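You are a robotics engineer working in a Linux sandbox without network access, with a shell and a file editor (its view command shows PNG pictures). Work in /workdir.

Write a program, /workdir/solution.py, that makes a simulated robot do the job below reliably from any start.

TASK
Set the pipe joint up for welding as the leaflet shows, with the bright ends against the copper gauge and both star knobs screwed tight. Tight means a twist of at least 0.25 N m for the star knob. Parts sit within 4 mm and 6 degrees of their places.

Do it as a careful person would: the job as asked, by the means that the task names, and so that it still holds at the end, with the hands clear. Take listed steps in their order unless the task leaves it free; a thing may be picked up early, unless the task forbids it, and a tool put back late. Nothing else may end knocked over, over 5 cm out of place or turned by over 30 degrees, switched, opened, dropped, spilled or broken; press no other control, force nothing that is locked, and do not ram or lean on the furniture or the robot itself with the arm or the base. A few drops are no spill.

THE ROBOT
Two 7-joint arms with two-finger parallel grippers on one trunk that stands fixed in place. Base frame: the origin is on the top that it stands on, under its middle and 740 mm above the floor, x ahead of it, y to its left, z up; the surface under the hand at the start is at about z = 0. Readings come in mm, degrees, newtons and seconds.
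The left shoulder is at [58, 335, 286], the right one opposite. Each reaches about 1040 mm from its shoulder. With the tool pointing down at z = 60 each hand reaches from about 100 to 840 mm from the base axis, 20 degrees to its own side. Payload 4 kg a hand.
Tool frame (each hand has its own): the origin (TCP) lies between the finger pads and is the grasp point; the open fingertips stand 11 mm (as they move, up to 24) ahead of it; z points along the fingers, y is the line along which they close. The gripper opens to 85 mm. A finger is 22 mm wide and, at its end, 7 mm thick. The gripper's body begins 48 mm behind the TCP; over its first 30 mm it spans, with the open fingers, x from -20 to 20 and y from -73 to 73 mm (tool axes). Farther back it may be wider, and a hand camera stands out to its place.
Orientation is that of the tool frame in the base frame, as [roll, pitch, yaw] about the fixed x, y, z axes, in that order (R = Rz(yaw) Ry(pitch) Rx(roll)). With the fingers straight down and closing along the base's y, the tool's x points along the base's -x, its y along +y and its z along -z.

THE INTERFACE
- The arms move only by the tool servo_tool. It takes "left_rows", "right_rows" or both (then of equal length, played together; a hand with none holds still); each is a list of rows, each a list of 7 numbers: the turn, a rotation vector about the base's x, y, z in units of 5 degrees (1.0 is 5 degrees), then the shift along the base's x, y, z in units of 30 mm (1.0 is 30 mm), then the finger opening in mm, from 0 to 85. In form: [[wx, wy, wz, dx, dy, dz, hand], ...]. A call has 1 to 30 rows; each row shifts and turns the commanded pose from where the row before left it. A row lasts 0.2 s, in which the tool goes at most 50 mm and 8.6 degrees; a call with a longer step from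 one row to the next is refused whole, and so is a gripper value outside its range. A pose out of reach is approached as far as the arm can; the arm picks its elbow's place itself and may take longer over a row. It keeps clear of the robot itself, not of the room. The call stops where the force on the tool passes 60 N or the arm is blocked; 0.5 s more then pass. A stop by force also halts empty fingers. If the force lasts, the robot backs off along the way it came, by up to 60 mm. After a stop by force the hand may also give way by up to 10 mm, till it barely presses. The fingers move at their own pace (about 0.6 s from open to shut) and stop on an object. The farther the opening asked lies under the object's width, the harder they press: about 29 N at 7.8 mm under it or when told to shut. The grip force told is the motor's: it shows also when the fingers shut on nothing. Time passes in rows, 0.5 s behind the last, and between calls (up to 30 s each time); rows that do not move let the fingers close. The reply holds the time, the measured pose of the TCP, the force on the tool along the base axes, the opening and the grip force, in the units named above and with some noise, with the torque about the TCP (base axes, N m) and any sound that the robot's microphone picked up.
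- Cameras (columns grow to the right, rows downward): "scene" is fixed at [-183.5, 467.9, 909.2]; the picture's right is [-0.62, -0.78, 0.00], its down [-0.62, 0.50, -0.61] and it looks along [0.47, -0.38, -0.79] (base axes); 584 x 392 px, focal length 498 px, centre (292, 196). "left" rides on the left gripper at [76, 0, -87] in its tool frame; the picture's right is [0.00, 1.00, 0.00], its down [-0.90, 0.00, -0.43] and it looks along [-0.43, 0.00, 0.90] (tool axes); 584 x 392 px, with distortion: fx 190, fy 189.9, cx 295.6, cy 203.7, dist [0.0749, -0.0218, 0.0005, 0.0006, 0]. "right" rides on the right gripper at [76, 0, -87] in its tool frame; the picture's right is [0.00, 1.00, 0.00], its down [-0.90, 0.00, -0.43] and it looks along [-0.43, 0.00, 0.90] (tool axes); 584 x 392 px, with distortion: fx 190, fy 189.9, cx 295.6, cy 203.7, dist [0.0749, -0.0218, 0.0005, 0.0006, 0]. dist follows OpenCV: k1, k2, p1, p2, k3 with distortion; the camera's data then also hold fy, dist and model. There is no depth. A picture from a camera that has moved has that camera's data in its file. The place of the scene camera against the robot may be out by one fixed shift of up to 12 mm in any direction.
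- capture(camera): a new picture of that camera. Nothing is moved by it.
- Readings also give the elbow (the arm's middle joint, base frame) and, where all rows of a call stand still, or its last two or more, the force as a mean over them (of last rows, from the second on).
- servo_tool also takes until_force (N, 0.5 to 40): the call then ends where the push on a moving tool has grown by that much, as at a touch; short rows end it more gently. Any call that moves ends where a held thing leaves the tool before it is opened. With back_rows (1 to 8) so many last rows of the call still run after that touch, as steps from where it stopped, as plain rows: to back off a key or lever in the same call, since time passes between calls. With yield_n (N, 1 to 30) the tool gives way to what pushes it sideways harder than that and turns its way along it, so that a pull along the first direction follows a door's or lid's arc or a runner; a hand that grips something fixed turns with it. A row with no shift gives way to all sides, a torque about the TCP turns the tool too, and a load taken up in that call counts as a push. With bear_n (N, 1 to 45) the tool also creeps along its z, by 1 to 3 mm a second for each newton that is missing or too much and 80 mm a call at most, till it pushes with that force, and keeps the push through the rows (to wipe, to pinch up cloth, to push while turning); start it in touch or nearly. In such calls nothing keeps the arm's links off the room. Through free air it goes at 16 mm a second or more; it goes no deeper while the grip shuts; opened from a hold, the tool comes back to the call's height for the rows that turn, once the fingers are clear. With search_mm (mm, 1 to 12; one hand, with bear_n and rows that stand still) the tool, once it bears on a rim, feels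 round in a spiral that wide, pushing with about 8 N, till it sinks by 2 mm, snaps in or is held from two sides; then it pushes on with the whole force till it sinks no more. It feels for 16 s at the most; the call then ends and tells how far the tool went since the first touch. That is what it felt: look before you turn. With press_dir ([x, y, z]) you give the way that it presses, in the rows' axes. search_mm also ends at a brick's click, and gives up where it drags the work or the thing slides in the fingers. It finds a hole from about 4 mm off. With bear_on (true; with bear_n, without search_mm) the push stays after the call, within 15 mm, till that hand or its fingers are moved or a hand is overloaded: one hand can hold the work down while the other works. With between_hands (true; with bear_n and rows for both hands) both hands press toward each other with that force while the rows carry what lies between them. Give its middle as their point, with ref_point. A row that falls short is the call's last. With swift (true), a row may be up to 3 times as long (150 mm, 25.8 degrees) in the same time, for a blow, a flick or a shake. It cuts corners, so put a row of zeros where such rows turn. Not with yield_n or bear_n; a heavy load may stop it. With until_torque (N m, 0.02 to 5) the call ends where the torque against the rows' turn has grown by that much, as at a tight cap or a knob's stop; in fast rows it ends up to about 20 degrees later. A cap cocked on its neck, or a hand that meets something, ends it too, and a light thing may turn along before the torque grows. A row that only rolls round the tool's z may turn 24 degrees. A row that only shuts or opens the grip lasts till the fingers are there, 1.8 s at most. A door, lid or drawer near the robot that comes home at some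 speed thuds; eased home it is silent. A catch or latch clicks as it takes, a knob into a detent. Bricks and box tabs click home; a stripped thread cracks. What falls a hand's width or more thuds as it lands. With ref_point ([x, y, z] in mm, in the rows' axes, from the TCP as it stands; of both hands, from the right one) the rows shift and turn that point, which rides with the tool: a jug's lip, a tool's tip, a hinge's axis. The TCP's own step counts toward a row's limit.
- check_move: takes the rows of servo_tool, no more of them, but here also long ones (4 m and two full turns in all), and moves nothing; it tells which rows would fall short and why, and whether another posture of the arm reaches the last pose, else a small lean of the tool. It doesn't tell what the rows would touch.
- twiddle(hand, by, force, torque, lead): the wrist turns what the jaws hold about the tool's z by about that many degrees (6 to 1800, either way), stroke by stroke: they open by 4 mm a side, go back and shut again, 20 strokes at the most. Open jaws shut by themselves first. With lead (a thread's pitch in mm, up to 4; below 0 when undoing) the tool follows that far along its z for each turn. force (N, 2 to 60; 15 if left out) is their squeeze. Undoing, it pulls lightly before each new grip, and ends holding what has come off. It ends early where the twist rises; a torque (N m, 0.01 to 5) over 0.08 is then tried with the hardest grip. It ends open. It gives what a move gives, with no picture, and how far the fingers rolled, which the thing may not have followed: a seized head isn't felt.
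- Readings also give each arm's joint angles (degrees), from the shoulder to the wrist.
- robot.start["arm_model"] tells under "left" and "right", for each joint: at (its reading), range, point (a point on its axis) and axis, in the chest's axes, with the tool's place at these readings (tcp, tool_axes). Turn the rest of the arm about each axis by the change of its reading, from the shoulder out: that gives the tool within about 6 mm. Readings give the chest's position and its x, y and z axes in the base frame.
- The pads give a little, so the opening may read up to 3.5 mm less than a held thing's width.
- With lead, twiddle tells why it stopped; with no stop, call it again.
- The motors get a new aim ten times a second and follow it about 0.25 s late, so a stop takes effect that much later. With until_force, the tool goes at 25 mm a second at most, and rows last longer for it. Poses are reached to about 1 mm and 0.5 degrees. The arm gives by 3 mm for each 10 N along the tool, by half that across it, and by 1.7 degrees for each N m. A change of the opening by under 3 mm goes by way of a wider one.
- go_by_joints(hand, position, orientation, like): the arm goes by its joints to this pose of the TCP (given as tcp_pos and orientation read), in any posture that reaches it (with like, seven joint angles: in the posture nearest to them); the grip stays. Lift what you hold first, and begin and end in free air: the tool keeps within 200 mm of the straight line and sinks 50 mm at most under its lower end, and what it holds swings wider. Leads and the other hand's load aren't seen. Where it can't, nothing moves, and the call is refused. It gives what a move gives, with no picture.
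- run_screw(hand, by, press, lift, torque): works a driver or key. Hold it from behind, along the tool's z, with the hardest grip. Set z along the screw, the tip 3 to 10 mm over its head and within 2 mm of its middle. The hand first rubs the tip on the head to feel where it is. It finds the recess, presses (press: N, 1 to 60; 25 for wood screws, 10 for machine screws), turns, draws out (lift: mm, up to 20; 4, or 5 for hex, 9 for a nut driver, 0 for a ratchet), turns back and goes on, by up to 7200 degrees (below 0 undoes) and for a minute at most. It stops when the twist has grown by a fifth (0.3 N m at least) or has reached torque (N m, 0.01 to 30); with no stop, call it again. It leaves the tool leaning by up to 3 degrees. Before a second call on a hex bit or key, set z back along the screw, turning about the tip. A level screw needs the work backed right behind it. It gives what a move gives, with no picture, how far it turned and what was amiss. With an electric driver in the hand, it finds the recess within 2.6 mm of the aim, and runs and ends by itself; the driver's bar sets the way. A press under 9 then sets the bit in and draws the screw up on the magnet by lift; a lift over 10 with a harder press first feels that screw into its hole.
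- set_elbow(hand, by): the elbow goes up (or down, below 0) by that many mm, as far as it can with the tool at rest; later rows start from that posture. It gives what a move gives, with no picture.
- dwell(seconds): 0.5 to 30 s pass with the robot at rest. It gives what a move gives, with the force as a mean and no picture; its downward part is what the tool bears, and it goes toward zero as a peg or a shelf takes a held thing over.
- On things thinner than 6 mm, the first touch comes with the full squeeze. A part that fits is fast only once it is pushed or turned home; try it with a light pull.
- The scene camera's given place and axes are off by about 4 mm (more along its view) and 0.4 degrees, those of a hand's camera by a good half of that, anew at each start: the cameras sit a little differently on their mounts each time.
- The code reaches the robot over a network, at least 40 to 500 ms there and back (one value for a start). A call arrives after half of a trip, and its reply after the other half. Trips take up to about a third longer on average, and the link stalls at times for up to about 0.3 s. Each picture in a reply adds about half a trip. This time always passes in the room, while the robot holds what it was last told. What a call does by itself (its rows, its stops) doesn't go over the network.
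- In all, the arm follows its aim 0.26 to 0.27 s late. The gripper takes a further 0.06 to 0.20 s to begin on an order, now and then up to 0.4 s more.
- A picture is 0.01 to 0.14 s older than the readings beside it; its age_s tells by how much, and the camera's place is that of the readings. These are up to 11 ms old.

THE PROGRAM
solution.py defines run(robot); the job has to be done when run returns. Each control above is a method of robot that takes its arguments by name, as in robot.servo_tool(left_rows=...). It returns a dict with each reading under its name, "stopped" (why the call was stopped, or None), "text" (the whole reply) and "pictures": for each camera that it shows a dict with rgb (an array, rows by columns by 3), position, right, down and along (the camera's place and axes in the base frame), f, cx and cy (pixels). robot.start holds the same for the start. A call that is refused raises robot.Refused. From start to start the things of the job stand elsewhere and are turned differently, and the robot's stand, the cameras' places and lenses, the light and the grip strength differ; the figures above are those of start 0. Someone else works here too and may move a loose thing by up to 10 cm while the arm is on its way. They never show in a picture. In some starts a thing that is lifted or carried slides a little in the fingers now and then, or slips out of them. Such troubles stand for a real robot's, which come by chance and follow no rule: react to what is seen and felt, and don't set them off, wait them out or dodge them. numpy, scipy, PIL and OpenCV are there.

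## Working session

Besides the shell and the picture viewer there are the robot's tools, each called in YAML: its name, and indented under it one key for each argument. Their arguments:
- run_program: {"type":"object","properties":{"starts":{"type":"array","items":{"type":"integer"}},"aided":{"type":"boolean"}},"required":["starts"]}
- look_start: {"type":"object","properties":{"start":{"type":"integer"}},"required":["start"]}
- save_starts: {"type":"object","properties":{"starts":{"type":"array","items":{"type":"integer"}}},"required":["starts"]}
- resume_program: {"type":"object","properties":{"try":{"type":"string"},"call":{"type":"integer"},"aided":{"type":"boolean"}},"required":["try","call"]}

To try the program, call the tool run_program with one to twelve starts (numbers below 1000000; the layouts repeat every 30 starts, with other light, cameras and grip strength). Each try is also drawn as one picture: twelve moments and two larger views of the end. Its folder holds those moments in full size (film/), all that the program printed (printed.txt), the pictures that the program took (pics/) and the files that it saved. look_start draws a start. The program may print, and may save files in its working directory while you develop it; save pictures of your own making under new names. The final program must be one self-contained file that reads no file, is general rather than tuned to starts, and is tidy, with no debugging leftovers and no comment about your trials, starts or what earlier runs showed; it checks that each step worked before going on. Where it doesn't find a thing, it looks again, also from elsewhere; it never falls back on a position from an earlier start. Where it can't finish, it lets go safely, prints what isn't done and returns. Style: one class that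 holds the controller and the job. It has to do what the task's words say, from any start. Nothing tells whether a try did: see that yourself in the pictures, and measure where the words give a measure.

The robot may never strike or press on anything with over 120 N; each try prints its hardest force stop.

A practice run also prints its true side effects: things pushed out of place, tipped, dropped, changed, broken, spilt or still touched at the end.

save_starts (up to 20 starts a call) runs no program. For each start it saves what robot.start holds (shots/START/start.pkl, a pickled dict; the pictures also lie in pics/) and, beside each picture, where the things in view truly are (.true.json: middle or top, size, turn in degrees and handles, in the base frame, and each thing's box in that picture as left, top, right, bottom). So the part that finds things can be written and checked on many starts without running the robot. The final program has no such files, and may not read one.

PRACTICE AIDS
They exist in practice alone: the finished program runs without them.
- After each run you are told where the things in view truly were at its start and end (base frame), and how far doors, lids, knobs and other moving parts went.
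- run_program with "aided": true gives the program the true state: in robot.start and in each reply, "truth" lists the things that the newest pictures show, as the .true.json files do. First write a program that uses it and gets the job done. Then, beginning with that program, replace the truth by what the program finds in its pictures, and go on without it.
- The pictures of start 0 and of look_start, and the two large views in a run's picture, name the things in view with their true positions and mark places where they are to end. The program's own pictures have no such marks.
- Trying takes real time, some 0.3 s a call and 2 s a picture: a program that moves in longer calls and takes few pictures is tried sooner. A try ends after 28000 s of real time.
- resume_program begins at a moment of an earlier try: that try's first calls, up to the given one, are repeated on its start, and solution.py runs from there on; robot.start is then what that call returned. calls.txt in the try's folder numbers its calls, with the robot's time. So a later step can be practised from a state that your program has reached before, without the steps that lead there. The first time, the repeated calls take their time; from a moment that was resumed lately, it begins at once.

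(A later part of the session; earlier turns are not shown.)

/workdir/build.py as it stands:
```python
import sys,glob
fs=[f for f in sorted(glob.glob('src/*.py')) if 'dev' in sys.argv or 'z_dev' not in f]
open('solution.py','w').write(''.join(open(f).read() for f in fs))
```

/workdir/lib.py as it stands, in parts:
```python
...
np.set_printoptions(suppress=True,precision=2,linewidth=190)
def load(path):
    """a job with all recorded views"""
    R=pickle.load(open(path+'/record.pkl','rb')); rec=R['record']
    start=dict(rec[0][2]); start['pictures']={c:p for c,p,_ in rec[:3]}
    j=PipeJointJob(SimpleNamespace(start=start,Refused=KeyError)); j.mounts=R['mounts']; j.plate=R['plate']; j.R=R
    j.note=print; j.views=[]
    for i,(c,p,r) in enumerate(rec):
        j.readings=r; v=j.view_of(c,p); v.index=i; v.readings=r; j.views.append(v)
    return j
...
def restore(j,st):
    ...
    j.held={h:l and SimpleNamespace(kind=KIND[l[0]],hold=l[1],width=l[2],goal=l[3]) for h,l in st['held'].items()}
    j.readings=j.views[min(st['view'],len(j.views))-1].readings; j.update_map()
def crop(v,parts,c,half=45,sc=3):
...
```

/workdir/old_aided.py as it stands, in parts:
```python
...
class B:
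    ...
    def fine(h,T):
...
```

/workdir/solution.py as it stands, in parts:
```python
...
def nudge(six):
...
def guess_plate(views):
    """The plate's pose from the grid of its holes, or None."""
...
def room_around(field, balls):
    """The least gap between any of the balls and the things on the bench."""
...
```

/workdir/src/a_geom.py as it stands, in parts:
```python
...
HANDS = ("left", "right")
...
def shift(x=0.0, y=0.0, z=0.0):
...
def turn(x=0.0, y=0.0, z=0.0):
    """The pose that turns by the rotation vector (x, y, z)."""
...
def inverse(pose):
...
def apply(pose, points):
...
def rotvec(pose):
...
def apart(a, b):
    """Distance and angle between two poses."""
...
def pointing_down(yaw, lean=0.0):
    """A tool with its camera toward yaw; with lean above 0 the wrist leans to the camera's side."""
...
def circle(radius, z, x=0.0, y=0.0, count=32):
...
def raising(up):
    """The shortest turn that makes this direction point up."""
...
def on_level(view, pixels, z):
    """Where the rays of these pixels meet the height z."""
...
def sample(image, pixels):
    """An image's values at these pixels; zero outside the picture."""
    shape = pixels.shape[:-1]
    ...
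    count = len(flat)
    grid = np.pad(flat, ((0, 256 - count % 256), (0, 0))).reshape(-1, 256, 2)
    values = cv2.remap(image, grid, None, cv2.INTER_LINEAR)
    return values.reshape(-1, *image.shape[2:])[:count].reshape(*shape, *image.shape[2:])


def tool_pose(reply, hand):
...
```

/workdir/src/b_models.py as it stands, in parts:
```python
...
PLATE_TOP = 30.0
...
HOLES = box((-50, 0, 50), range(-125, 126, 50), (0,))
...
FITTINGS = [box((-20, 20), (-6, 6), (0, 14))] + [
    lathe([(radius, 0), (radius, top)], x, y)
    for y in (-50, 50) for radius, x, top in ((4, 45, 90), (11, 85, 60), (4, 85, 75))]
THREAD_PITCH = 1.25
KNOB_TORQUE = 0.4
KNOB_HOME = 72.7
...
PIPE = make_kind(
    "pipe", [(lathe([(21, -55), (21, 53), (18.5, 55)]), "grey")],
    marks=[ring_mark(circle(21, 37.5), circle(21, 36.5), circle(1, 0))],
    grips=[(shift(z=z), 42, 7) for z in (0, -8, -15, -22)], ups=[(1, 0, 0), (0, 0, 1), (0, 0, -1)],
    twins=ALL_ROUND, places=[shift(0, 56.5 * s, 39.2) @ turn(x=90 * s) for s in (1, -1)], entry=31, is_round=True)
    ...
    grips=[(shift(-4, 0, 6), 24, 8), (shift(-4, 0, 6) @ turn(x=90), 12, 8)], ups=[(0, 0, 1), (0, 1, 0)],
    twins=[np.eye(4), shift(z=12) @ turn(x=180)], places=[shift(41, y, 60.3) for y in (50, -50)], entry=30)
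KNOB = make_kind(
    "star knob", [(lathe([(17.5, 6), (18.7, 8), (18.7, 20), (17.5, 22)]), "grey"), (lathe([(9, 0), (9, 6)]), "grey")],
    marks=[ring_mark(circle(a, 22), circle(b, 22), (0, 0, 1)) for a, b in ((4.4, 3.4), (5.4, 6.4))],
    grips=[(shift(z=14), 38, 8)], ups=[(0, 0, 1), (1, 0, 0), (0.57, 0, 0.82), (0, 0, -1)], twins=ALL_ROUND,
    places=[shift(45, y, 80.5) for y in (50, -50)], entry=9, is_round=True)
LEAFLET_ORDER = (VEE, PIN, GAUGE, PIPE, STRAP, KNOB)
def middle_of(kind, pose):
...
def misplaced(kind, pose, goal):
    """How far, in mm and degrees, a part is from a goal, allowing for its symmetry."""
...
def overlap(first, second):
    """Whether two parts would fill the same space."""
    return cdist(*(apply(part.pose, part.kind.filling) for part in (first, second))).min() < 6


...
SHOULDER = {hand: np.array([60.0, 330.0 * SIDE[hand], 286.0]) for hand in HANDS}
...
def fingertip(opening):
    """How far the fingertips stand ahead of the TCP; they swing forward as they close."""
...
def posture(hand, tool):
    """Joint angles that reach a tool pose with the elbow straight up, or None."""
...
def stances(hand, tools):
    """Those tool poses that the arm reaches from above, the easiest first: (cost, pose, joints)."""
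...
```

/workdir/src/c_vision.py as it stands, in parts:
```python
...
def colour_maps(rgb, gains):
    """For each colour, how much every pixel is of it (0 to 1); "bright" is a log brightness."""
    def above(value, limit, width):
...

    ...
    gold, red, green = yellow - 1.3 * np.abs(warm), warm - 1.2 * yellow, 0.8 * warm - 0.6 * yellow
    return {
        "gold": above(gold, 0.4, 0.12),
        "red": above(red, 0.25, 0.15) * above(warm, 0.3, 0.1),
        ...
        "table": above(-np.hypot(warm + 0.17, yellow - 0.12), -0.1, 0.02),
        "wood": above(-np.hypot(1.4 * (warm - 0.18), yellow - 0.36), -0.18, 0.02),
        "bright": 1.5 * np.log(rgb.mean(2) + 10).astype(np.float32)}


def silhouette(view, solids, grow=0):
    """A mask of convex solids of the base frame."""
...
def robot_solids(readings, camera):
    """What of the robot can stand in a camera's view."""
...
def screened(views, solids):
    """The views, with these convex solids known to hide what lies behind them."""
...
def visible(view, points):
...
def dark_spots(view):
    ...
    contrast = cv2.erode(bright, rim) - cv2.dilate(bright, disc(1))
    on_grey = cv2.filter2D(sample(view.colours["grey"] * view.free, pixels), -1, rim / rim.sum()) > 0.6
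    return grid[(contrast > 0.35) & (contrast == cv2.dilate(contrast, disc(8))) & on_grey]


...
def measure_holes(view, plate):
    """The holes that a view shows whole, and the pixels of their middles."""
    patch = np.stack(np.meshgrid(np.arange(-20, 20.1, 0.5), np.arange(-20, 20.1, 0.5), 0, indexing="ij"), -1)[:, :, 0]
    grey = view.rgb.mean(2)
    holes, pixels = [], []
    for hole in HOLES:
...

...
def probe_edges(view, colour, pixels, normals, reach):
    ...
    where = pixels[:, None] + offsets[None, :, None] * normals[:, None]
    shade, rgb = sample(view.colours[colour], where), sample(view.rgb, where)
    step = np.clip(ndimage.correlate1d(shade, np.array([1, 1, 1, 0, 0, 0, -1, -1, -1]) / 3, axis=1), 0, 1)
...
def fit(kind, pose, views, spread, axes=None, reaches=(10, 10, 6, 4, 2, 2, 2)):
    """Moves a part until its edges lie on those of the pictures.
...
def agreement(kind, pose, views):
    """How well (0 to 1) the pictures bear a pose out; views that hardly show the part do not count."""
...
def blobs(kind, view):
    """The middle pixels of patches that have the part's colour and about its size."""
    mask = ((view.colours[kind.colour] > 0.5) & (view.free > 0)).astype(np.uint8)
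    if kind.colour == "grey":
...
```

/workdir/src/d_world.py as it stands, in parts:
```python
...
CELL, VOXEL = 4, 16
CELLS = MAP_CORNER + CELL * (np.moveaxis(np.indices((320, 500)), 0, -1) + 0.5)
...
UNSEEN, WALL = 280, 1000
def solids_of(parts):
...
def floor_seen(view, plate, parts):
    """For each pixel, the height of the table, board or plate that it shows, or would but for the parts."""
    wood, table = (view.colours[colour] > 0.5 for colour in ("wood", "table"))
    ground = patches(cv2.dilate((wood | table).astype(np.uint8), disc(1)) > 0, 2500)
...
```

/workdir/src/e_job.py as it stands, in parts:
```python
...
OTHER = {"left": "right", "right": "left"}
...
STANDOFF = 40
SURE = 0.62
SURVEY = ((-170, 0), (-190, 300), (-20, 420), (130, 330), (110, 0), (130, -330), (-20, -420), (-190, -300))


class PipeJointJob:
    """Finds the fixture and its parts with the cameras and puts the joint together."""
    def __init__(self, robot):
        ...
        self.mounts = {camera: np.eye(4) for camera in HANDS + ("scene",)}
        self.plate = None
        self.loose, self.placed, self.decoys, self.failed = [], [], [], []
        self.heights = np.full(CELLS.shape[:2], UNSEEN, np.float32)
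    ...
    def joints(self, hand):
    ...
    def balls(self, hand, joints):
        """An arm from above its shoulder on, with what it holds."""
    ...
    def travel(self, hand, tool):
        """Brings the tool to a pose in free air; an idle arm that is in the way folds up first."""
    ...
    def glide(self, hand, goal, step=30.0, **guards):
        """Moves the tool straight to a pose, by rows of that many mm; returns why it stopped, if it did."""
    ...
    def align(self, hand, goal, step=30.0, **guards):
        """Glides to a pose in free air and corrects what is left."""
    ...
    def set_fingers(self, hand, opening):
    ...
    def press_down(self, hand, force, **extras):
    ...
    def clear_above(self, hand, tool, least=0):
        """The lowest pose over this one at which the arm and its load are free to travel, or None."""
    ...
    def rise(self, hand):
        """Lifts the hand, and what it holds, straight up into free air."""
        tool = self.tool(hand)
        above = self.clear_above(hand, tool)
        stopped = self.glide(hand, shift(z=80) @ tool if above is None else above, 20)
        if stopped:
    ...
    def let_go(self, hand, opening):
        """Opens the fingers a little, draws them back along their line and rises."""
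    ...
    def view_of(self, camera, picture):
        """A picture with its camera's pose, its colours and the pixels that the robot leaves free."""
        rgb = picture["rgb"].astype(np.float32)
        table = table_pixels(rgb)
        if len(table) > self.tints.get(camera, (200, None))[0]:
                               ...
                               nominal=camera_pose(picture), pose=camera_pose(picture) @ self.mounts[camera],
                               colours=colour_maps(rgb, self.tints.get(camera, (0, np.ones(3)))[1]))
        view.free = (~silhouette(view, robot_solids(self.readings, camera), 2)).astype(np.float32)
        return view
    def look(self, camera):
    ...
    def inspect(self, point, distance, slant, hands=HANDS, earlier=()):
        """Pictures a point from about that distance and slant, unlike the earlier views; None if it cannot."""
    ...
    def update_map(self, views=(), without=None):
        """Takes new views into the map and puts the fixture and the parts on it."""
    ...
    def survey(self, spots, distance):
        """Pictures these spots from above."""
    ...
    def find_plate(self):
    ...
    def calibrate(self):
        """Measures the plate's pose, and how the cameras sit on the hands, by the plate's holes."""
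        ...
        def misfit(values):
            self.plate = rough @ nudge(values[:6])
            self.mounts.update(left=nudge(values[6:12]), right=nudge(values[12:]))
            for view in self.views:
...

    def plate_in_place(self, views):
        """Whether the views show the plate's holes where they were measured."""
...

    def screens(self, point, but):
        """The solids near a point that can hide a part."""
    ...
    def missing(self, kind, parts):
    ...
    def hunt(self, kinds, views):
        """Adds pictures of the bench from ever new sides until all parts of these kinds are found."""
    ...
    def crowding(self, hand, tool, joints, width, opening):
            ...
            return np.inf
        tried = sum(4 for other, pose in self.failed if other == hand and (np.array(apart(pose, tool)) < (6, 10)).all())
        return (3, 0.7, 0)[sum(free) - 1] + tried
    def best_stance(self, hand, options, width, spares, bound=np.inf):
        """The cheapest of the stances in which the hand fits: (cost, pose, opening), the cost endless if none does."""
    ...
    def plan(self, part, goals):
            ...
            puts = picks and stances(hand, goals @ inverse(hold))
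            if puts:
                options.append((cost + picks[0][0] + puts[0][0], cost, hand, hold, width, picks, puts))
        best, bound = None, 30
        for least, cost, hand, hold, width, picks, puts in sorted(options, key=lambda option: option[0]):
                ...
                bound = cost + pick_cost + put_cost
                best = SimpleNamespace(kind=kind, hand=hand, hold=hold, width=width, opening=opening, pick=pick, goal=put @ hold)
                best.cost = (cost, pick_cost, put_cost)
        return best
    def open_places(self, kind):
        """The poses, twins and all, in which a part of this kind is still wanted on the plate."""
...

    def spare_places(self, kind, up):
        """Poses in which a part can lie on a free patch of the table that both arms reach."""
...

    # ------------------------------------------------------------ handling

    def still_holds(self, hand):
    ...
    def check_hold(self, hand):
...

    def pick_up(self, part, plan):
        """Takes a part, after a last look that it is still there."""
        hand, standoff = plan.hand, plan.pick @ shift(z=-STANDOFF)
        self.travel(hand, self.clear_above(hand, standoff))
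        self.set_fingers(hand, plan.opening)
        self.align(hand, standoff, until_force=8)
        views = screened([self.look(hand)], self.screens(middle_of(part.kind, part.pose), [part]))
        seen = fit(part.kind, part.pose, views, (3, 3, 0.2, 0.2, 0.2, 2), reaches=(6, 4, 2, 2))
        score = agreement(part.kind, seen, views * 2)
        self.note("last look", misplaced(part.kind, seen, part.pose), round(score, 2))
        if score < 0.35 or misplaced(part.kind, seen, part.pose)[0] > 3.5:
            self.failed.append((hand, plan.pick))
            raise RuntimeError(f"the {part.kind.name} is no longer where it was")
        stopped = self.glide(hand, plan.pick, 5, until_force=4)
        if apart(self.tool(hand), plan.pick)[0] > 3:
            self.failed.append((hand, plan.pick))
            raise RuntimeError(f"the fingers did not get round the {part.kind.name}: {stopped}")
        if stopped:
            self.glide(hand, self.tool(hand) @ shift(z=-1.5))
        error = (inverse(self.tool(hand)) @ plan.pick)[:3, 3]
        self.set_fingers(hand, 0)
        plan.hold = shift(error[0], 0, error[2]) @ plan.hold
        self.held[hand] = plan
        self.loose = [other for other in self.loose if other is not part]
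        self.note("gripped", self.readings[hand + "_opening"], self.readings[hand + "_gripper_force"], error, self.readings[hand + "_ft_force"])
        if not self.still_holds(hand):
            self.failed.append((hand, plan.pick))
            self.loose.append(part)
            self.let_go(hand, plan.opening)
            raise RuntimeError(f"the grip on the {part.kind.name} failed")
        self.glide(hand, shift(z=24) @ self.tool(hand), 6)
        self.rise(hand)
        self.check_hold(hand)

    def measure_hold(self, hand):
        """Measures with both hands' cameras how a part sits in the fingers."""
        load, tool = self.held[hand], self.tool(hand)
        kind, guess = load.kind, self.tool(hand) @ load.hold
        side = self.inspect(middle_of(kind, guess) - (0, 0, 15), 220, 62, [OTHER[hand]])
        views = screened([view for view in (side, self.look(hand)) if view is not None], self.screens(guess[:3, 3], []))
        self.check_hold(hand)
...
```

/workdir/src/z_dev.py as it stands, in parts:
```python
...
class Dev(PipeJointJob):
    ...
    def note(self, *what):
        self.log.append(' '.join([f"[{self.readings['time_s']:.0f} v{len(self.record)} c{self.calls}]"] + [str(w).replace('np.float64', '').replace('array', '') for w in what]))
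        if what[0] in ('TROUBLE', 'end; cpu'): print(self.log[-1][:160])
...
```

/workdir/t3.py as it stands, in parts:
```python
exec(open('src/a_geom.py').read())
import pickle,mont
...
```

```bash
cd /workdir && cp -r src /tmp/src_v1 && python3 - <<'E'
import re
def sub(f,a,b,n=1):
    s=open(f).read(); assert s.count(a)>=1,(f,a); s=s.replace(a,b) if n==0 else s.replace(a,b,n); open(f,'w').write(s)
A,B,C,D,E='src/a_geom.py','src/b_models.py','src/c_vision.py','src/d_world.py','src/e_job.py'
sub(A,'''    """An image's values at these pixels; zero outside the picture."""''','''    """An image's values at these pixels, zero outside the picture; a map of bytes gives shares from 0 to 1."""''')
sub(A,'''    values = cv2.remap(image, grid, None, cv2.INTER_LINEAR)
''','''    values = cv2.remap(image, grid, None, cv2.INTER_LINEAR) / np.float32(255 if image.dtype == np.uint8 else 1)
''')
sub(C,'''how much every pixel is of it (0 to 1)''','''how much every pixel is of it (0 to 255)''')
sub(C,'''    return {
        "gold"''','''    shares = {
        "gold"''')
sub(C,''' -0.18, 0.02),
        "bright": 1.5 * np.log(rgb.mean(2) + 10).astype(np.float32)}
''',''' -0.18, 0.02)}
    maps = {colour: np.round(255 * share).astype(np.uint8) for colour, share in shares.items()}
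    return {**maps, "bright": 1.5 * np.log(rgb.mean(2) + 10).astype(np.float32)}
''')
sub(C,'''sample(view.colours["grey"] * view.free, pixels)''','''sample(view.colours["grey"] & view.free, pixels)''')
sub(C,'''    grey = view.rgb.mean(2)
''','''    grey = view.rgb.mean(2, dtype=np.float32)
''')
sub(C,'''shade, rgb = sample(view.colours[colour], where), sample(view.rgb, where)''','''shade, rgb = sample(view.colours[colour], where), 255 * sample(view.rgb, where)''')
sub(C,'''(view.colours[kind.colour] > 0.5) & (view.free > 0)''','''(view.colours[kind.colour] & view.free) > 127''')
sub(D,'''view.colours[colour] > 0.5''','''view.colours[colour] > 127''')
sub(E,'''        rgb = picture["rgb"].astype(np.float32)
''','''        rgb = np.ascontiguousarray(picture["rgb"], np.uint8)
''')
sub(E,'''colours=colour_maps(rgb, self''','''colours=colour_maps(rgb.astype(np.float32), self''')
sub(E,'''(~silhouette(view, robot_solids(self.readings, camera), 2)).astype(np.float32)''','''np.where(silhouette(view, robot_solids(self.readings, camera), 2), 0, 255).astype(np.uint8)''')
sub(B,'''    return cdist(*(apply(part.pose, part.kind.filling) for part in (first, second))).min() < 6''',
'''    close = cdist(*(apply(part.pose, part.kind.filling) for part in (first, second))) < 6
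    return max(close.any(0).mean(), close.any(1).mean()) > 0.25''')
sub(B,'shift(41, y, 60.3)','shift(41, y, 61)')
E
python3 t15.py; cat > t16.py <<'E'
from lib import *
P=lambda k,i,d=np.eye(4):SimpleNamespace(kind=k,pose=d@k.places[i])
def share(a,b):
    close = cdist(*(apply(part.pose, part.kind.filling) for part in (a,b))) < 6
    return round(max(close.any(0).mean(), close.any(1).mean()),2)
ks=LEAFLET_ORDER
for a in ks:
    print(a.name,len(a.filling),[share(P(a,0),P(b,0)) for b in ks],'self',[share(P(a,0),P(a,0,shift(*d))) for d in ((10,0,0),(0,10,0),(0,0,10),(15,15,10),(0,0,20))])
j=load('runs/010_start1')
for m in j.R['marks']:
    if m[0]=='hold':
        restore(j,m[3]); n=m[3]['view']; out=[]
        for v in screened(j.views[n:n+2],solids_of(j.placed)+[apply(j.plate,s) for s in FITTINGS]+[apply(tool_pose(j.views[n].readings,m[1])@j.held[m[1]].hold,s) for s,_ in j.held[m[1]].kind.solids]):
            h,px=measure_holes(v,j.plate); ex=np.all([visible(v,apply(j.plate,HOLES+d)) for d in circle(10,0.5,count=4)],0)
            out.append((int(ex.sum()),len(h)))
        print(j.held[m[1]].kind.name,out)
E
python3 t16.py | sed 's/np.float64//g'
```

```text
import (99, 99)
17 (110, 110)
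loaded (252, 251)
map (284, 293)
True (285, 293)
vee block 184 [(1.0), (0.0), (0.0), (0.06), (0.0), (0.0)] self [(0.52), (0.77), (0.4), (0.25), (0.3)]
stop pin 54 [(0.0), (1.0), (0.0), (0.04), (0.0), (0.0)] self [(0.57), (0.61), (0.76), (0.13), (0.59)]
gauge 49 [(0.0), (0.0), (1.0), (0.22), (0.0), (0.0)] self [(0.53), (0.0), (0.86), (0.0), (0.65)]
pipe 306 [(0.06), (0.04), (0.22), (1.0), (0.0), (0.0)] self [(0.59), (0.8), (0.59), (0.28), (0.42)]
clamp strap 62 [(0.0), (0.0), (0.0), (0.0), (1.0), (0.0)] self [(0.71), (0.26), (0.47), (0.15), (0.0)]
star knob 60 [(0.0), (0.0), (0.0), (0.0), (0.0), (1.0)] self [(0.6), (0.67), (0.6), (0.25), (0.05)]
vee block [(10, 10), (4, 4)]
vee block [(11, 10), (9, 7)]
stop pin [(6, 7), (6, 5)]
stop pin [(7, 7), (6, 6)]
gauge [(7, 4), (12, 11)]
pipe [(7, 6), (4, 4)]
pipe [(6, 4), (4, 4)]
pipe [(6, 6), (3, 2)]
pipe [(5, 5), (4, 4)]
clamp strap [(4, 3), (4, 4)]
clamp strap [(3, 2), (3, 2)]
star knob [(4, 4), (3, 4)]
star knob [(3, 2), (6, 7)]
```

```bash
cd /workdir && python3 - <<'E'
def sub(f,a,b,n=1):
    s=open(f).read(); assert s.count(a)>=1,(f,a); s=s.replace(a,b) if n==0 else s.replace(a,b,n); open(f,'w').write(s)
A,B,C,D,E='src/a_geom.py','src/b_models.py','src/c_vision.py','src/d_world.py','src/e_job.py'
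sub(B,'''    return max(close.any(0).mean(), close.any(1).mean()) > 0.25''',
'''    between = middle_of(first.kind, first.pose) - middle_of(second.kind, second.pose)
    return max(close.any(0).mean(), close.any(1).mean()) > 0.25 or np.linalg.norm(between) < 18''')
s=open(E).read()
# ---- plate check
a=s.index('    def plate_in_place'); b=s.index('    def screens(')
s=s[:a]+'''    def measure_plate(self):
        """Finds and measures the plate; the parts on it go with it."""
        before = self.plate
        self.find_plate()
        self.calibrate()
        for part in self.placed:
            part.pose = self.plate @ inverse(before) @ part.pose

    def plate_in_place(self, views):
        """Whether those holes that the views should show are where they were measured."""
        expected = matched = 0
        for view in screened(views, solids_of(self.placed) + [apply(self.plate, solid) for solid in FITTINGS]):
            expected += np.all([visible(view, apply(self.plate, HOLES + rim)) for rim in circle(10, 0.5, count=4)], 0).sum()
            holes, pixels = measure_holes(view, self.plate)
            if len(holes):
                matched += (np.linalg.norm(on_level(view, pixels, PLATE_TOP) - apply(self.plate, holes), axis=1) < 3.5).sum()
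        self.note("holes", expected, matched)
        return expected < 5 or matched > expected / 4

'''+s[b:]
# ---- planner: prefer the nearer arm
s=s.replace('''            if puts:
                options.append(''','''            if puts:
                cost += np.linalg.norm(part.pose[:2, 3] - SHOULDER[hand][:2]) / 250
                options.append(''')
# ---- spare places: several spots
a=s.index('    def spare_places'); b=s.index('    # ------------------------------------------------------------ handling')
s=s[:a]+'''    def spare_places(self, kind):
        """Sets of poses in which a part can lie on a free patch of the table, the handiest first."""
        room = CELL * ndimage.distance_transform_edt(self.fine[::CELL, ::CELL] == 0)
        reach = np.array([np.linalg.norm(CELLS - SHOULDER[hand][:2], axis=2) for hand in HANDS])
        merit = np.minimum(room, 80) - 0.2 * np.maximum(np.abs(reach - 450) - 150, 0).sum(0) - 1000 * (room < 45)
        for _ in range(3):
            spot = CELLS.reshape(-1, 2)[merit.argmax()]
            merit -= 500 * (np.linalg.norm(CELLS - spot, axis=2) < 200)
            for up in kind.ups[:2]:
                laid = raising(up) @ shift(*-kind.middle)
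                laid = shift(z=-apply(laid, kind.corners)[:, 2].min()) @ laid
                yield np.array([shift(*spot) @ turn(z=yaw) @ laid @ twin for yaw in range(0, 360, 30) for twin in kind.twins])

'''+s[b:]
a=s.index('    def pick_up'); 
s=s[:a]+'''    def pick_up(self, part, plan):
        """Takes a part, after a last look that it is still there."""
        hand, standoff = plan.hand, plan.pick @ shift(z=-STANDOFF)
        self.tried.append((hand, plan.pick))
        self.travel(hand, self.clear_above(hand, standoff))
        self.set_fingers(hand, plan.opening)
        self.align(hand, standoff, until_force=8)
        views = screened([self.look(hand)], self.screens(middle_of(part.kind, part.pose), [part]))
        seen = fit(part.kind, part.pose, views, (3, 3, 0.2, 0.2, 0.2, 2), reaches=(6, 4, 2, 2))
        score = agreement(part.kind, seen, views * 2)
        self.note("last look", np.array(misplaced(part.kind, seen, part.pose)), round(score, 2))
        if score < 0.35 or misplaced(part.kind, seen, part.pose)[0] > 3.5:
            raise RuntimeError(f"the {part.kind.name} is no longer where it was")
        stopped = self.glide(hand, plan.pick, 5, until_force=4)
        if apart(self.tool(hand), plan.pick)[0] > 3:
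            raise RuntimeError(f"the fingers did not get round the {part.kind.name}: {stopped}")
        if stopped:
            self.glide(hand, self.tool(hand) @ shift(z=-1.5))
        error = (inverse(self.tool(hand)) @ plan.pick)[:3, 3]
        self.set_fingers(hand, 0)
        plan.hold = shift(error[0], 0, error[2]) @ plan.hold
        self.held[hand] = plan
        self.note("gripped", self.readings[hand + "_opening"], self.readings[hand + "_gripper_force"], error, self.readings[hand + "_ft_force"])
        if not self.still_holds(hand):
            self.let_go(hand, plan.opening)
            raise RuntimeError(f"the grip on the {part.kind.name} failed")
        self.loose = [other for other in self.loose if other is not part]
        stopped = self.glide(hand, shift(z=24) @ self.tool(hand), 6)
        if stopped:
            raise RuntimeError(f"the {part.kind.name} did not come up: {stopped}")
        self.rise(hand)
        self.check_hold(hand)

    def measure_hold(self, hand):
        """Measures with both hands' cameras how a part sits in the fingers; returns the views."""
        load = self.held[hand]
        kind, guess = load.kind, self.tool(hand) @ load.hold
        side = self.inspect(middle_of(kind, guess) - (0, 0, 15), 220, 62, [OTHER[hand]])
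        views = screened([view for view in (side, self.look(hand)) if view is not None], self.screens(guess[:3, 3], []))
        self.check_hold(hand)
        tool, best = self.tool(hand), (0, None)
        for sink, swing in itertools.product((0, 7, 14), (0, -12, 12, -26, 26)):
            pivot = tool @ shift(z=fingertip(load.width) - 8)
            start = shift(z=-sink) @ pivot @ turn(y=swing) @ inverse(pivot) @ tool @ load.hold
            pose = fit(kind, start, views, (3, 0.4, 4, 0.5, 5, 0.5), tool)
            best = max(best, (agreement(kind, pose, (views * 2)[:2]), pose), key=lambda option: option[0])
            if best[0] > 0.7:
                break
        self.note("in hand", len(views), round(best[0], 2), None if best[1] is None else
                  (middle_of(kind, inverse(tool) @ best[1]) - middle_of(kind, load.hold), rotvec(inverse(tool) @ best[1] @ inverse(load.hold))))
        if best[0] < 0.4:
            raise RuntimeError(f"the {kind.name} cannot be made out in the fingers")
        load.hold = inverse(tool) @ best[1]
        return views

    def carry(self, hand):
        """Brings the held part over its goal."""
        load = self.held[hand]
        above = self.clear_above(hand, load.goal @ inverse(load.hold), load.kind.entry)
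        if above is None:
            raise RuntimeError(f"there is no room over the place of the {load.kind.name}")
        self.travel(hand, above)
        self.check_hold(hand)

    def aim(self, hand, goals):
        """The handiest tool pose that puts the held part, as it now sits in the fingers, at one of the goals, or None."""
        load = self.held[hand]
        options = sorted(((cost + apart(tool, self.tool(hand))[1] / 15, tool, joints) for cost, tool, joints in stances(
            hand, shift(z=3) @ goals @ inverse(load.hold))), key=lambda option: option[0])
        self.held[hand] = None
        _, tool, _ = self.best_stance(hand, options, load.width, (4,))
        self.held[hand] = load
        return None if tool is None else shift(z=-3) @ tool

    def insert(self, hand):
        """Lowers the held part into its place; returns whether it went home."""
        load = self.held[hand]
        kind, home = load.kind, self.aim(hand, load.goal @ np.array(load.kind.twins))
        if home is None or apart(home, self.tool(hand))[1] > 60:
            raise RuntimeError(f"the {kind.name} has slid too far in the fingers")
        aside = np.eye(4)
        if kind is PIPE:
            inward = load.goal[:3, 2]
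            home = shift(*(inward * (0.6 if self.missing(PIPE, self.placed) == 1 else -0.2))) @ home
            aside = shift(*(-10 * inward))
        self.align(hand, shift(z=self.tool(hand)[2, 3] - home[2, 3]) @ aside @ home)
        self.align(hand, shift(z=kind.entry + 4) @ aside @ home, 10, until_force=6)
        if kind is PIPE:
            self.align(hand, shift(z=kind.entry + 2) @ home, 3)
        self.check_hold(hand)
        stopped = self.glide(hand, shift(z=home[2, 3] - self.tool(hand)[2, 3] - 3) @ self.tool(hand), 2, until_force=4)
        self.check_hold(hand)
        self.note("touch", self.tool(hand)[:3, 3] - home[:3, 3], self.readings[hand + "_ft_force"], bool(stopped))
        self.press_down(hand, 8)
        self.note("pressed", self.tool(hand)[:3, 3] - home[:3, 3], self.readings[hand + "_ft_force"])
        if self.tool(hand)[2, 3] - home[2, 3] > 3.5 and kind is not PIPE:
            self.press_down(hand, 10, search_mm=4)
            self.note("searched", self.tool(hand)[:3, 3] - home[:3, 3], self.readings["stopped"])
        return self.tool(hand)[2, 3] - home[2, 3] < 3.5

    def put_in_place(self, hand):
        """Sets the held part in its place and checks that it sits there."""
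        load = self.held[hand]
        self.carry(hand)
        for _ in range(4):
            if not self.plate_in_place(self.measure_hold(hand)):
                self.plate_doubted = True
                raise RuntimeError("the plate is not where it was")
            if self.insert(hand):
                break
            self.rise(hand)
        else:
            raise RuntimeError(f"the {load.kind.name} does not go into its place")
        part = SimpleNamespace(kind=load.kind, pose=load.goal, tight=False)
        self.placed.append(part)
        self.update_map()
        self.let_go(hand, load.width + 7)
        self.confirm(part)

    def sits_right(self, part, views):
        """Whether the views show a part at its place, rather than high above it or the wrong way round."""
        kind = part.kind
        clear = screened(views, self.screens(middle_of(kind, part.pose), [part]))
        starts = [shift(z=height) @ part.pose for height in (0, 8, 16)] + [part.pose @ turn(x=180)] * (kind is PIPE)
        fits = [fit(kind, start, clear, (2, 2, 2, 2, 2, 2), reaches=(6, 4, 2, 2)) for start in starts]
        scores = [agreement(kind, pose, clear) + 0.05 * (pose is fits[0]) for pose in fits]
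        distance, angle = misplaced(kind, fits[np.argmax(scores)], part.pose)
        self.note("verify", kind.name, np.round(100 * np.array(scores)), middle_of(kind, fits[np.argmax(scores)]) - middle_of(kind, part.pose), round(angle, 1))
        return max(scores) > 0.5 and distance < 4 and angle < 5

    def confirm(self, part):
        """Checks a placed part, from further sides if need be; one that sits wrong counts as loose again."""
        views = [self.look(camera) for camera in HANDS]
        for _ in range(4):
            if self.sits_right(part, views[-2:]):
                return
            view = self.inspect(middle_of(part.kind, part.pose), 190, 45, HANDS, views[-2:])
            views += [view] * (view is not None)
        self.placed = [other for other in self.placed if other is not part]
        self.loose.insert(0, part)
        raise RuntimeError(f"the {part.kind.name} does not sit in its place")

    def set_aside(self, hand):
        """Puts the held part down at its goal on the table."""
        load = self.held[hand]
        self.carry(hand)
        self.glide(hand, shift(z=-12) @ load.goal @ inverse(load.hold), 4, until_force=3)
        self.loose.insert(0, SimpleNamespace(kind=load.kind, pose=self.tool(hand) @ load.hold))
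        self.update_map()
        self.let_go(hand, load.width + 7)

    def tighten(self, knob):
        """Screws a knob that sits on its stud down until it is tight."""
        width = KNOB.grips[0][1]
        self.update_map(without=knob)
        tools = [knob.pose @ shift(z=7) @ pointing_down(yaw) @ shift(z=-fingertip(width)) for yaw in range(0, 360, 15)]
        options = {hand: self.best_stance(hand, [(cost + abs(joints[6]) / 40, tool, joints) for cost, tool, joints in stances(
            hand, tools)], width, (14,)) for hand in HANDS}
        hand = min(HANDS, key=lambda hand: options[hand][0] + np.linalg.norm(self.tool(hand)[:3, 3] - knob.pose[:3, 3]) / 200)
        _, tool, opening = options[hand]
        self.update_map()
        if tool is None:
            raise RuntimeError("no hand can turn the star knob")
        self.tried.append((hand, tool))
        self.travel(hand, self.clear_above(hand, tool))
        self.set_fingers(hand, opening)
        self.align(hand, tool, 8, until_force=5)
        for _ in range(6):
            stopped = self.command("twiddle", hand=hand, by=720, force=15, torque=KNOB_TORQUE, lead=THREAD_PITCH)
            self.note("twiddle", self.tool(hand)[:3, 3] - tool[:3, 3], self.joints(hand)[6], self.readings[hand + "_opening"], self.readings["text"].split("]]")[-1].replace("\\n", "; "))
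            if stopped:
                break
        knob.pose = shift(z=PLATE_TOP + KNOB_HOME - knob.pose[2, 3]) @ knob.pose
        self.update_map()
        self.let_go(hand, opening)
        self.confirm(knob)
        knob.tight = "torque" in (stopped or "")
        if not knob.tight:
            raise RuntimeError(f"the star knob is not tight: {stopped}")

    def free_hand(self, hand):
        """Puts down what a hand holds, or notes where what it lost is to be looked for, and lifts the hand."""
        load = self.held[hand]
        if load is not None and not self.still_holds(hand):
            spot = middle_of(load.kind, self.tool(hand) @ load.hold)
            self.loose.insert(0, SimpleNamespace(kind=load.kind, pose=shift(*spot[:2], 25) @ shift(*-load.kind.middle)))
            self.update_map()
            self.let_go(hand, min(load.width + 7, 85))
        self.rise(hand)
        for goals in self.spare_places(load.kind) if self.held[hand] else ():
            tool = self.aim(hand, goals)
            if tool is not None:
                load.goal = tool @ load.hold
                return self.set_aside(hand)
        if self.held[hand]:
            load.goal = load.source
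            self.set_aside(hand)

    def add_part(self, kind):
        """Takes one part of a kind to its place, or to a spot from which it can be taken there."""
        if not any(part.kind is kind for part in self.loose):
            self.hunt([kind], [])
        parts = [part for part in self.loose if part.kind is kind]
        if not parts:
            raise RuntimeError(f"no {kind.name} was found")
        part = self.locate(parts[0])
        if part is None:
            raise RuntimeError(f"the {kind.name} is not where it was expected")
        plan = self.plan(part, self.open_places(kind))
        direct = plan is not None
        for goals in () if direct else self.spare_places(kind):
            plan = plan or self.plan(part, goals)
        if plan is None:
            self.loose.sort(key=lambda other: other is part)
            raise RuntimeError(f"no hand can take the {kind.name}")
        self.note("plan", kind.name, plan.hand, direct, np.array(plan.cost), plan.width, plan.opening, plan.pick[:3, 2], (plan.goal @ inverse(plan.hold))[:3, 2],
                  posture(plan.hand, plan.pick), posture(plan.hand, plan.goal @ inverse(plan.hold)))
        self.pick_up(part, plan)
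        if direct:
            self.put_in_place(plan.hand)
        else:
            self.set_aside(plan.hand)

    # ------------------------------------------------------------ the whole job

    def take_bearings(self):
        """Measures the plate, finds the parts and maps the bench."""
        self.measure_plate()
        self.survey(apply(self.plate, np.c_[SURVEY, np.zeros(len(SURVEY))]), 380)
        self.views = [view for view in self.views if view.camera != "scene"]
        self.hunt(LEAFLET_ORDER, self.views)
        self.heights[:] = UNSEEN
        self.update_map(self.views)
        self.views, self.plate_doubted = [], False

    def open_steps(self):
        """What is still to do, in the order of the leaflet: (words, action)."""
        steps = [("find the plate and the parts", self.take_bearings)] * self.plate_doubted
        steps += [("tighten a star knob", functools.partial(self.tighten, part))
                  for part in self.placed if part.kind is KNOB and not part.tight]
        return steps + [(f"place a {kind.name}", functools.partial(self.add_part, kind))
                        for kind in LEAFLET_ORDER for _ in range(self.missing(kind, self.placed))]

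    def attempt(self, action, *arguments):
        """Does an action; returns whether it went through."""
        try:
            action(*arguments)
            return True
        except Exception as setback:
            print("setback:", setback)
            self.note("TROUBLE", setback)
            return False

    def free_hands(self):
        for hand in HANDS:
            any(self.attempt(self.free_hand, hand) for _ in range(3))

    def run(self):
        fewest, patience = len(self.open_steps()), PATIENCE
        while self.open_steps() and patience:
            if not self.attempt(self.open_steps()[0][1]):
                self.free_hands()
            done = len(self.placed) + sum(part.tight for part in self.placed)
            most, patience = max(most, done), PATIENCE if done > most else patience - 1
        for hand in HANDS:
            self.attempt(self.rest, hand)
        for words, _ in self.open_steps():
            print("not done:", words)


def run(robot):
    PipeJointJob(robot).run()
'''
s=s.replace("fewest, patience = len(self.open_steps()), PATIENCE","most, patience = 0, PATIENCE")
s=s.replace("SURE = 0.62\n","SURE = 0.62\nPATIENCE = 9\n")
s=s.replace("self.decoys, self.failed = [], [], [], []","self.decoys, self.tried = [], [], [], []").replace("in self.failed if","in self.tried if")
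s=s.replace("        self.plate = None\n","        self.plate, self.plate_doubted = None, True\n")
s=s.replace("best = SimpleNamespace(kind=kind, hand=hand, hold=hold, width=width, opening=opening, pick=pick, goal=put @ hold)",
"best = SimpleNamespace(kind=kind, hand=hand, hold=hold, width=width, opening=opening,\n                                       pick=pick, source=pick @ hold, goal=put @ hold)")
open(E,'w').write(s)
E
cat > src/z_dev.py <<'E'


import pickle, time, traceback
np.set_printoptions(suppress=True, precision=1, linewidth=200)


class Dev(PipeJointJob):
    def __init__(self, robot):
        self.count, self.calls = 0, -3
        self.out, self.log = open('record.pkl', 'wb'), open('log.txt', 'w', buffering=1)
        super().__init__(robot)

    def keep(self, *what):
        pickle.dump(what, self.out)
        self.out.flush()

    def note(self, *what):
        self.log.write(' '.join([f"[{self.readings['time_s']:.0f} v{self.count} c{self.calls}]"] + [str(w).replace('np.float64', '').replace('array', '') for w in what]) + '\n')
        if what[0] == 'TROUBLE' and not isinstance(what[1], (RuntimeError, self.robot.Refused)): self.log.write(traceback.format_exc())
        if what[0] in ('TROUBLE', 'calibrated'): self.keep('mark', what[0], None, None, self.state())

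    def view_of(self, camera, picture):
        view = super().view_of(camera, picture)
        self.calls += 1
        view.index = self.count
        self.count += 1
        self.keep('view', camera, dict(picture), {k: v for k, v in self.readings.items() if k != 'pictures'})
        return view

    def state(self):
        parts = lambda ps: [(p.kind.name, p.pose.copy()) for p in ps]
        return dict(view=self.count, loose=parts(self.loose), placed=parts(self.placed), heights=self.heights.astype(np.int16), plate=self.plate, mounts=dict(self.mounts),
                    held={h: l and (l.kind.name, l.hold.copy(), l.width, l.goal) for h, l in self.held.items()}, readings={k: v for k, v in self.readings.items() if k != 'pictures'})

    def plan(self, part, goals):
        self.keep('mark', 'plan', part.kind.name, part.pose.copy(), self.state())
        return super().plan(part, goals)

    def locate(self, part):
        self.keep('mark', 'locate', part.kind.name, part.pose.copy(), self.state())
        return super().locate(part)

    def measure_hold(self, hand):
        self.keep('mark', 'hold', hand, None, self.state())
        return super().measure_hold(hand)

    def sits_right(self, part, views):
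        self.keep('mark', 'verify', [v.index for v in views], None, self.state())
        return super().sits_right(part, views)

    def command(self, control, **a):
        self.calls += 1
        stopped = super().command(control, **a)
        for line in self.readings['text'].split('\n'):
            if 'sound' in line or 'heard' in line: self.note('SOUND', control, line)
        if stopped and not (a.get('until_force') or a.get('bear_n') or control == 'twiddle'): self.note('STOP', control, stopped)
        if control == 'go_by_joints':
            off = np.abs(self.joints(a['hand']) - a['like']).max()
            if off > 15: self.note('posture off', a['hand'], np.array(a['like']), self.joints(a['hand']))
        return stopped


def run(robot):
    t0 = time.process_time()
    job = Dev(robot)
    try:
        job.run()
    except Exception:
        print(traceback.format_exc())
    job.note('end; cpu', round(time.process_time() - t0))
    job.keep('mark', 'end', None, None, job.state())
E
python3 - <<'E'
s=open('/workdir/lib.py').read()
s=s.replace("""    R=pickle.load(open(path+'/record.pkl','rb')); rec=R['record']
""","""    R=read(path); rec=R['record']
""").replace("def load(path):","""def read(path):
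    f=open(path+'/record.pkl','rb'); first=pickle.load(f)
    if isinstance(first,dict): return first
    items=[first]
    while True:
        try: items.append(pickle.load(f))
        except Exception: break
    marks=[i[1:] for i in items if i[0]=='mark']
    return dict(record=[i[1:] for i in items if i[0]=='view'],marks=marks,mounts=marks[-1][3]['mounts'],plate=marks[-1][3]['plate'])
def load(path,only=None):""").replace("""        j.readings=r; v=""","""        if only is not None and i not in only: j.views.append(SimpleNamespace(readings=r)); continue
        j.readings=r; v=""").replace("j.readings=j.views[min(st['view'],len(j.views))-1].readings;","j.readings=st.get('readings') or j.views[min(st['view'],len(j.views))-1].readings;")
open('/workdir/lib.py','w').write(s)
E
grep -n "def find_plate" -A14 src/e_job.py; python3 -c "
from lib import *
R=read('runs/010_start1'); print(R['record'][30][2]['text']); print(R['record'][30][2].keys())"
```

```text
261:    def find_plate(self):
262-        for spot in ([], [(330, 0)], [(330, -300)], [(330, 300)], [(550, -150), (550, 150)]):
263-            self.survey(spot, 420)
264-            rough = guess_plate(self.views)
265-            if rough is None:
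266-                continue
267-            self.survey([rough[:3, 3]], 380)
268-            self.plate = guess_plate(self.views[-1:])
269-            if self.plate is not None:
270-                self.update_map(self.views[-1:])
271-                return
272-        raise RuntimeError("the fixture plate was not found")
273-
274-    def calibrate(self):
275-        """Measures the plate's pose, and how the cameras sit on the hands, by the plate's holes."""
time_s: 266.1
left_tcp_pos: [300.3, -36.9, 157.1]
left_orientation: [-179.5, 15.8, -89.8]
left_ft_force: [0.1, 0.3, 0.0]
left_wrist_torque: [0.0, 0.03, 0.03]
left_opening: 57.6
left_gripper_force: 0.0
left_joint angles: [60.7, 35.9, -2.1, 87.2, 9.3, 71.0, 23.2]
left_elbow: [186.7, 116.4, 627.7]
right_tcp_pos: [341.7, -231.4, 270.8]
right_orientation: [-179.7, 45.1, -29.7]
right_ft_force: [-0.6, -0.4, -0.5]
right_wrist_torque: [0.01, 0.0, 0.0]
right_opening: 85.1
right_gripper_force: 0.2
right_joint angles: [-1.9, 29.0, -0.6, 92.7, -19.9, 99.1, -24.3]
right_elbow: [261.5, -340.7, 653.6]
left joints allow a turn about the tool's z of: [200.0, -260.0]
chest position: [0.1, 0.1, 285.8]
chest axes: [[1.0, 0.0, 0.0], [0.0, 1.0, 0.0], [0.0, 0.0, 1.0]]
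dict_keys(['stopped', 'text', 'time_s', 'left_tcp_pos', 'left_orientation', 'left_ft_force', 'left_wrist_torque', 'left_opening', 'left_gripper_force', 'left_joint angles', 'left_elbow', 'right_tcp_pos', 'right_orientation', 'right_ft_force', 'right_wrist_torque', 'right_opening', 'right_gripper_force', 'right_joint angles', 'right_elbow', "left joints allow a turn about the tool's z of", 'chest position', 'chest axes'])
```

```bash
cd /workdir && python3 - <<'E'
def sub(f,a,b,n=1):
    s=open(f).read(); assert s.count(a)>=1,(f,a); s=s.replace(a,b) if n==0 else s.replace(a,b,n); open(f,'w').write(s)
E='src/e_job.py'
s=open(E).read()
a=s.index('    def measure_plate'); b=s.index('    def plate_in_place'); s=s[:a]+s[b:]; open(E,'w').write(s)
sub(E,'''            self.plate = guess_plate(self.views[-1:])
            if self.plate is not None:
                self.update_map(self.views[-1:])
                return
''','''            plate = guess_plate(self.views[-1:])
            if plate is not None:
                self.move_plate(plate)
                self.update_map(self.views[-1:])
                return
''')
sub(E,'''    def find_plate(self):
''','''    def move_plate(self, plate):
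        for part in self.placed:
            part.pose = plate @ inverse(self.plate) @ part.pose
        self.plate = plate

    def find_plate(self):
''')
sub(E,'''            self.plate = rough @ nudge(values[:6])
''','''            self.move_plate(rough @ nudge(values[:6]))
''')
sub(E,'''        self.measure_plate()
        self.survey(apply(self.plate, np.c_[SURVEY, np.zeros(len(SURVEY))]), 380)
''','''        self.find_plate()
        self.survey(apply(self.plate, np.c_[SURVEY, np.zeros(len(SURVEY))]), 380)
        self.calibrate()
''')
sub(E,'''        tool = self.tool(hand)
        above = self.clear_above(hand, tool)
''','''        if room_around(self.field, self.balls(hand, self.joints(hand))) > 10:
            return
        tool = self.tool(hand)
        above = self.clear_above(hand, tool)
''')
sub('src/z_dev.py','''            if 'sound' in line or 'heard' in line: self.note('SOUND', control, line)''',
'''            if not line.startswith(('time_s', 'left', 'right', 'chest', 'stopped', 'fingers rolled', 'strokes')): self.note('EXTRA', control, line)''')
E
python3 build.py dev && python3 -m pyflakes solution.py 2>/dev/null | head; python3 -c "import solution" && cat > t17.py <<'E'
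from lib import *
j=load('runs/010_start1')
for m in j.R['marks']:
    restore(j,m[3])
    if m[0]=='verify':
        part=j.placed[-1]; print(j.sits_right(part,[j.views[i] for i in m[1]]))
    if m[0]=='hold':
        h=m[1]; t=j.aim(h,j.held[h].goal@np.array(j.held[h].kind.twins)); print('aim',t is not None and np.array(apart(t,j.held[h].goal@inverse(j.held[h].hold))))
E
python3 t17.py | paste -sd' ' | sed 's/aim/\naim/g'
```

```text
aim [0. 0.] verify vee block [99. 94. 92.] [ 0.27 -0.17  0.06] 0.8 True 
aim [0. 0.] verify vee block [67. 64. 60.] [ 0.28  0.34 -0.96] 0.3 True 
aim [  7.18 105.  ] verify stop pin [91. 63. 59.] [ 0.19 -0.04  0.66] 0.9 True 
aim [ 0.07 15.  ] verify stop pin [102.  85.  75.] [ 0.16 -0.29  1.81] 1.0 True 
aim [0. 0.] verify gauge [63. 42. 36.] [ 0.03 -0.45 -2.24] 1.2 True 
aim [0. 0.] 
aim [0. 0.] 
aim [0. 0.] verify pipe [68. 67. 58. 54.] [ 0.44  1.04 -0.99] 0.2 True 
aim [0. 0.] verify pipe [67. 63. 56. 51.] [ 0.22 -0.96 -0.34] 1.0 True 
aim [0. 0.] verify clamp strap [86. 81. 38.] [1.74 1.07 3.01] 0.8 True 
aim [0. 0.] verify clamp strap [87. 82. 39.] [0.57 0.38 1.87] 1.5 True 
aim [ 0.06 15.  ] verify star knob [74. 70. 16.] [0.8  0.42 2.27] 0.9 True verify star knob [67. 59. 16.] [-0.02  0.13  0.87] 0.3 True 
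aim [ 0.83 15.  ] verify star knob [69. 64. 26.] [ 0.4  -0.44  1.12] 1.0 True verify star knob [62. 59. 23.] [-0.27  0.12 -0.07] 0.4 True
```

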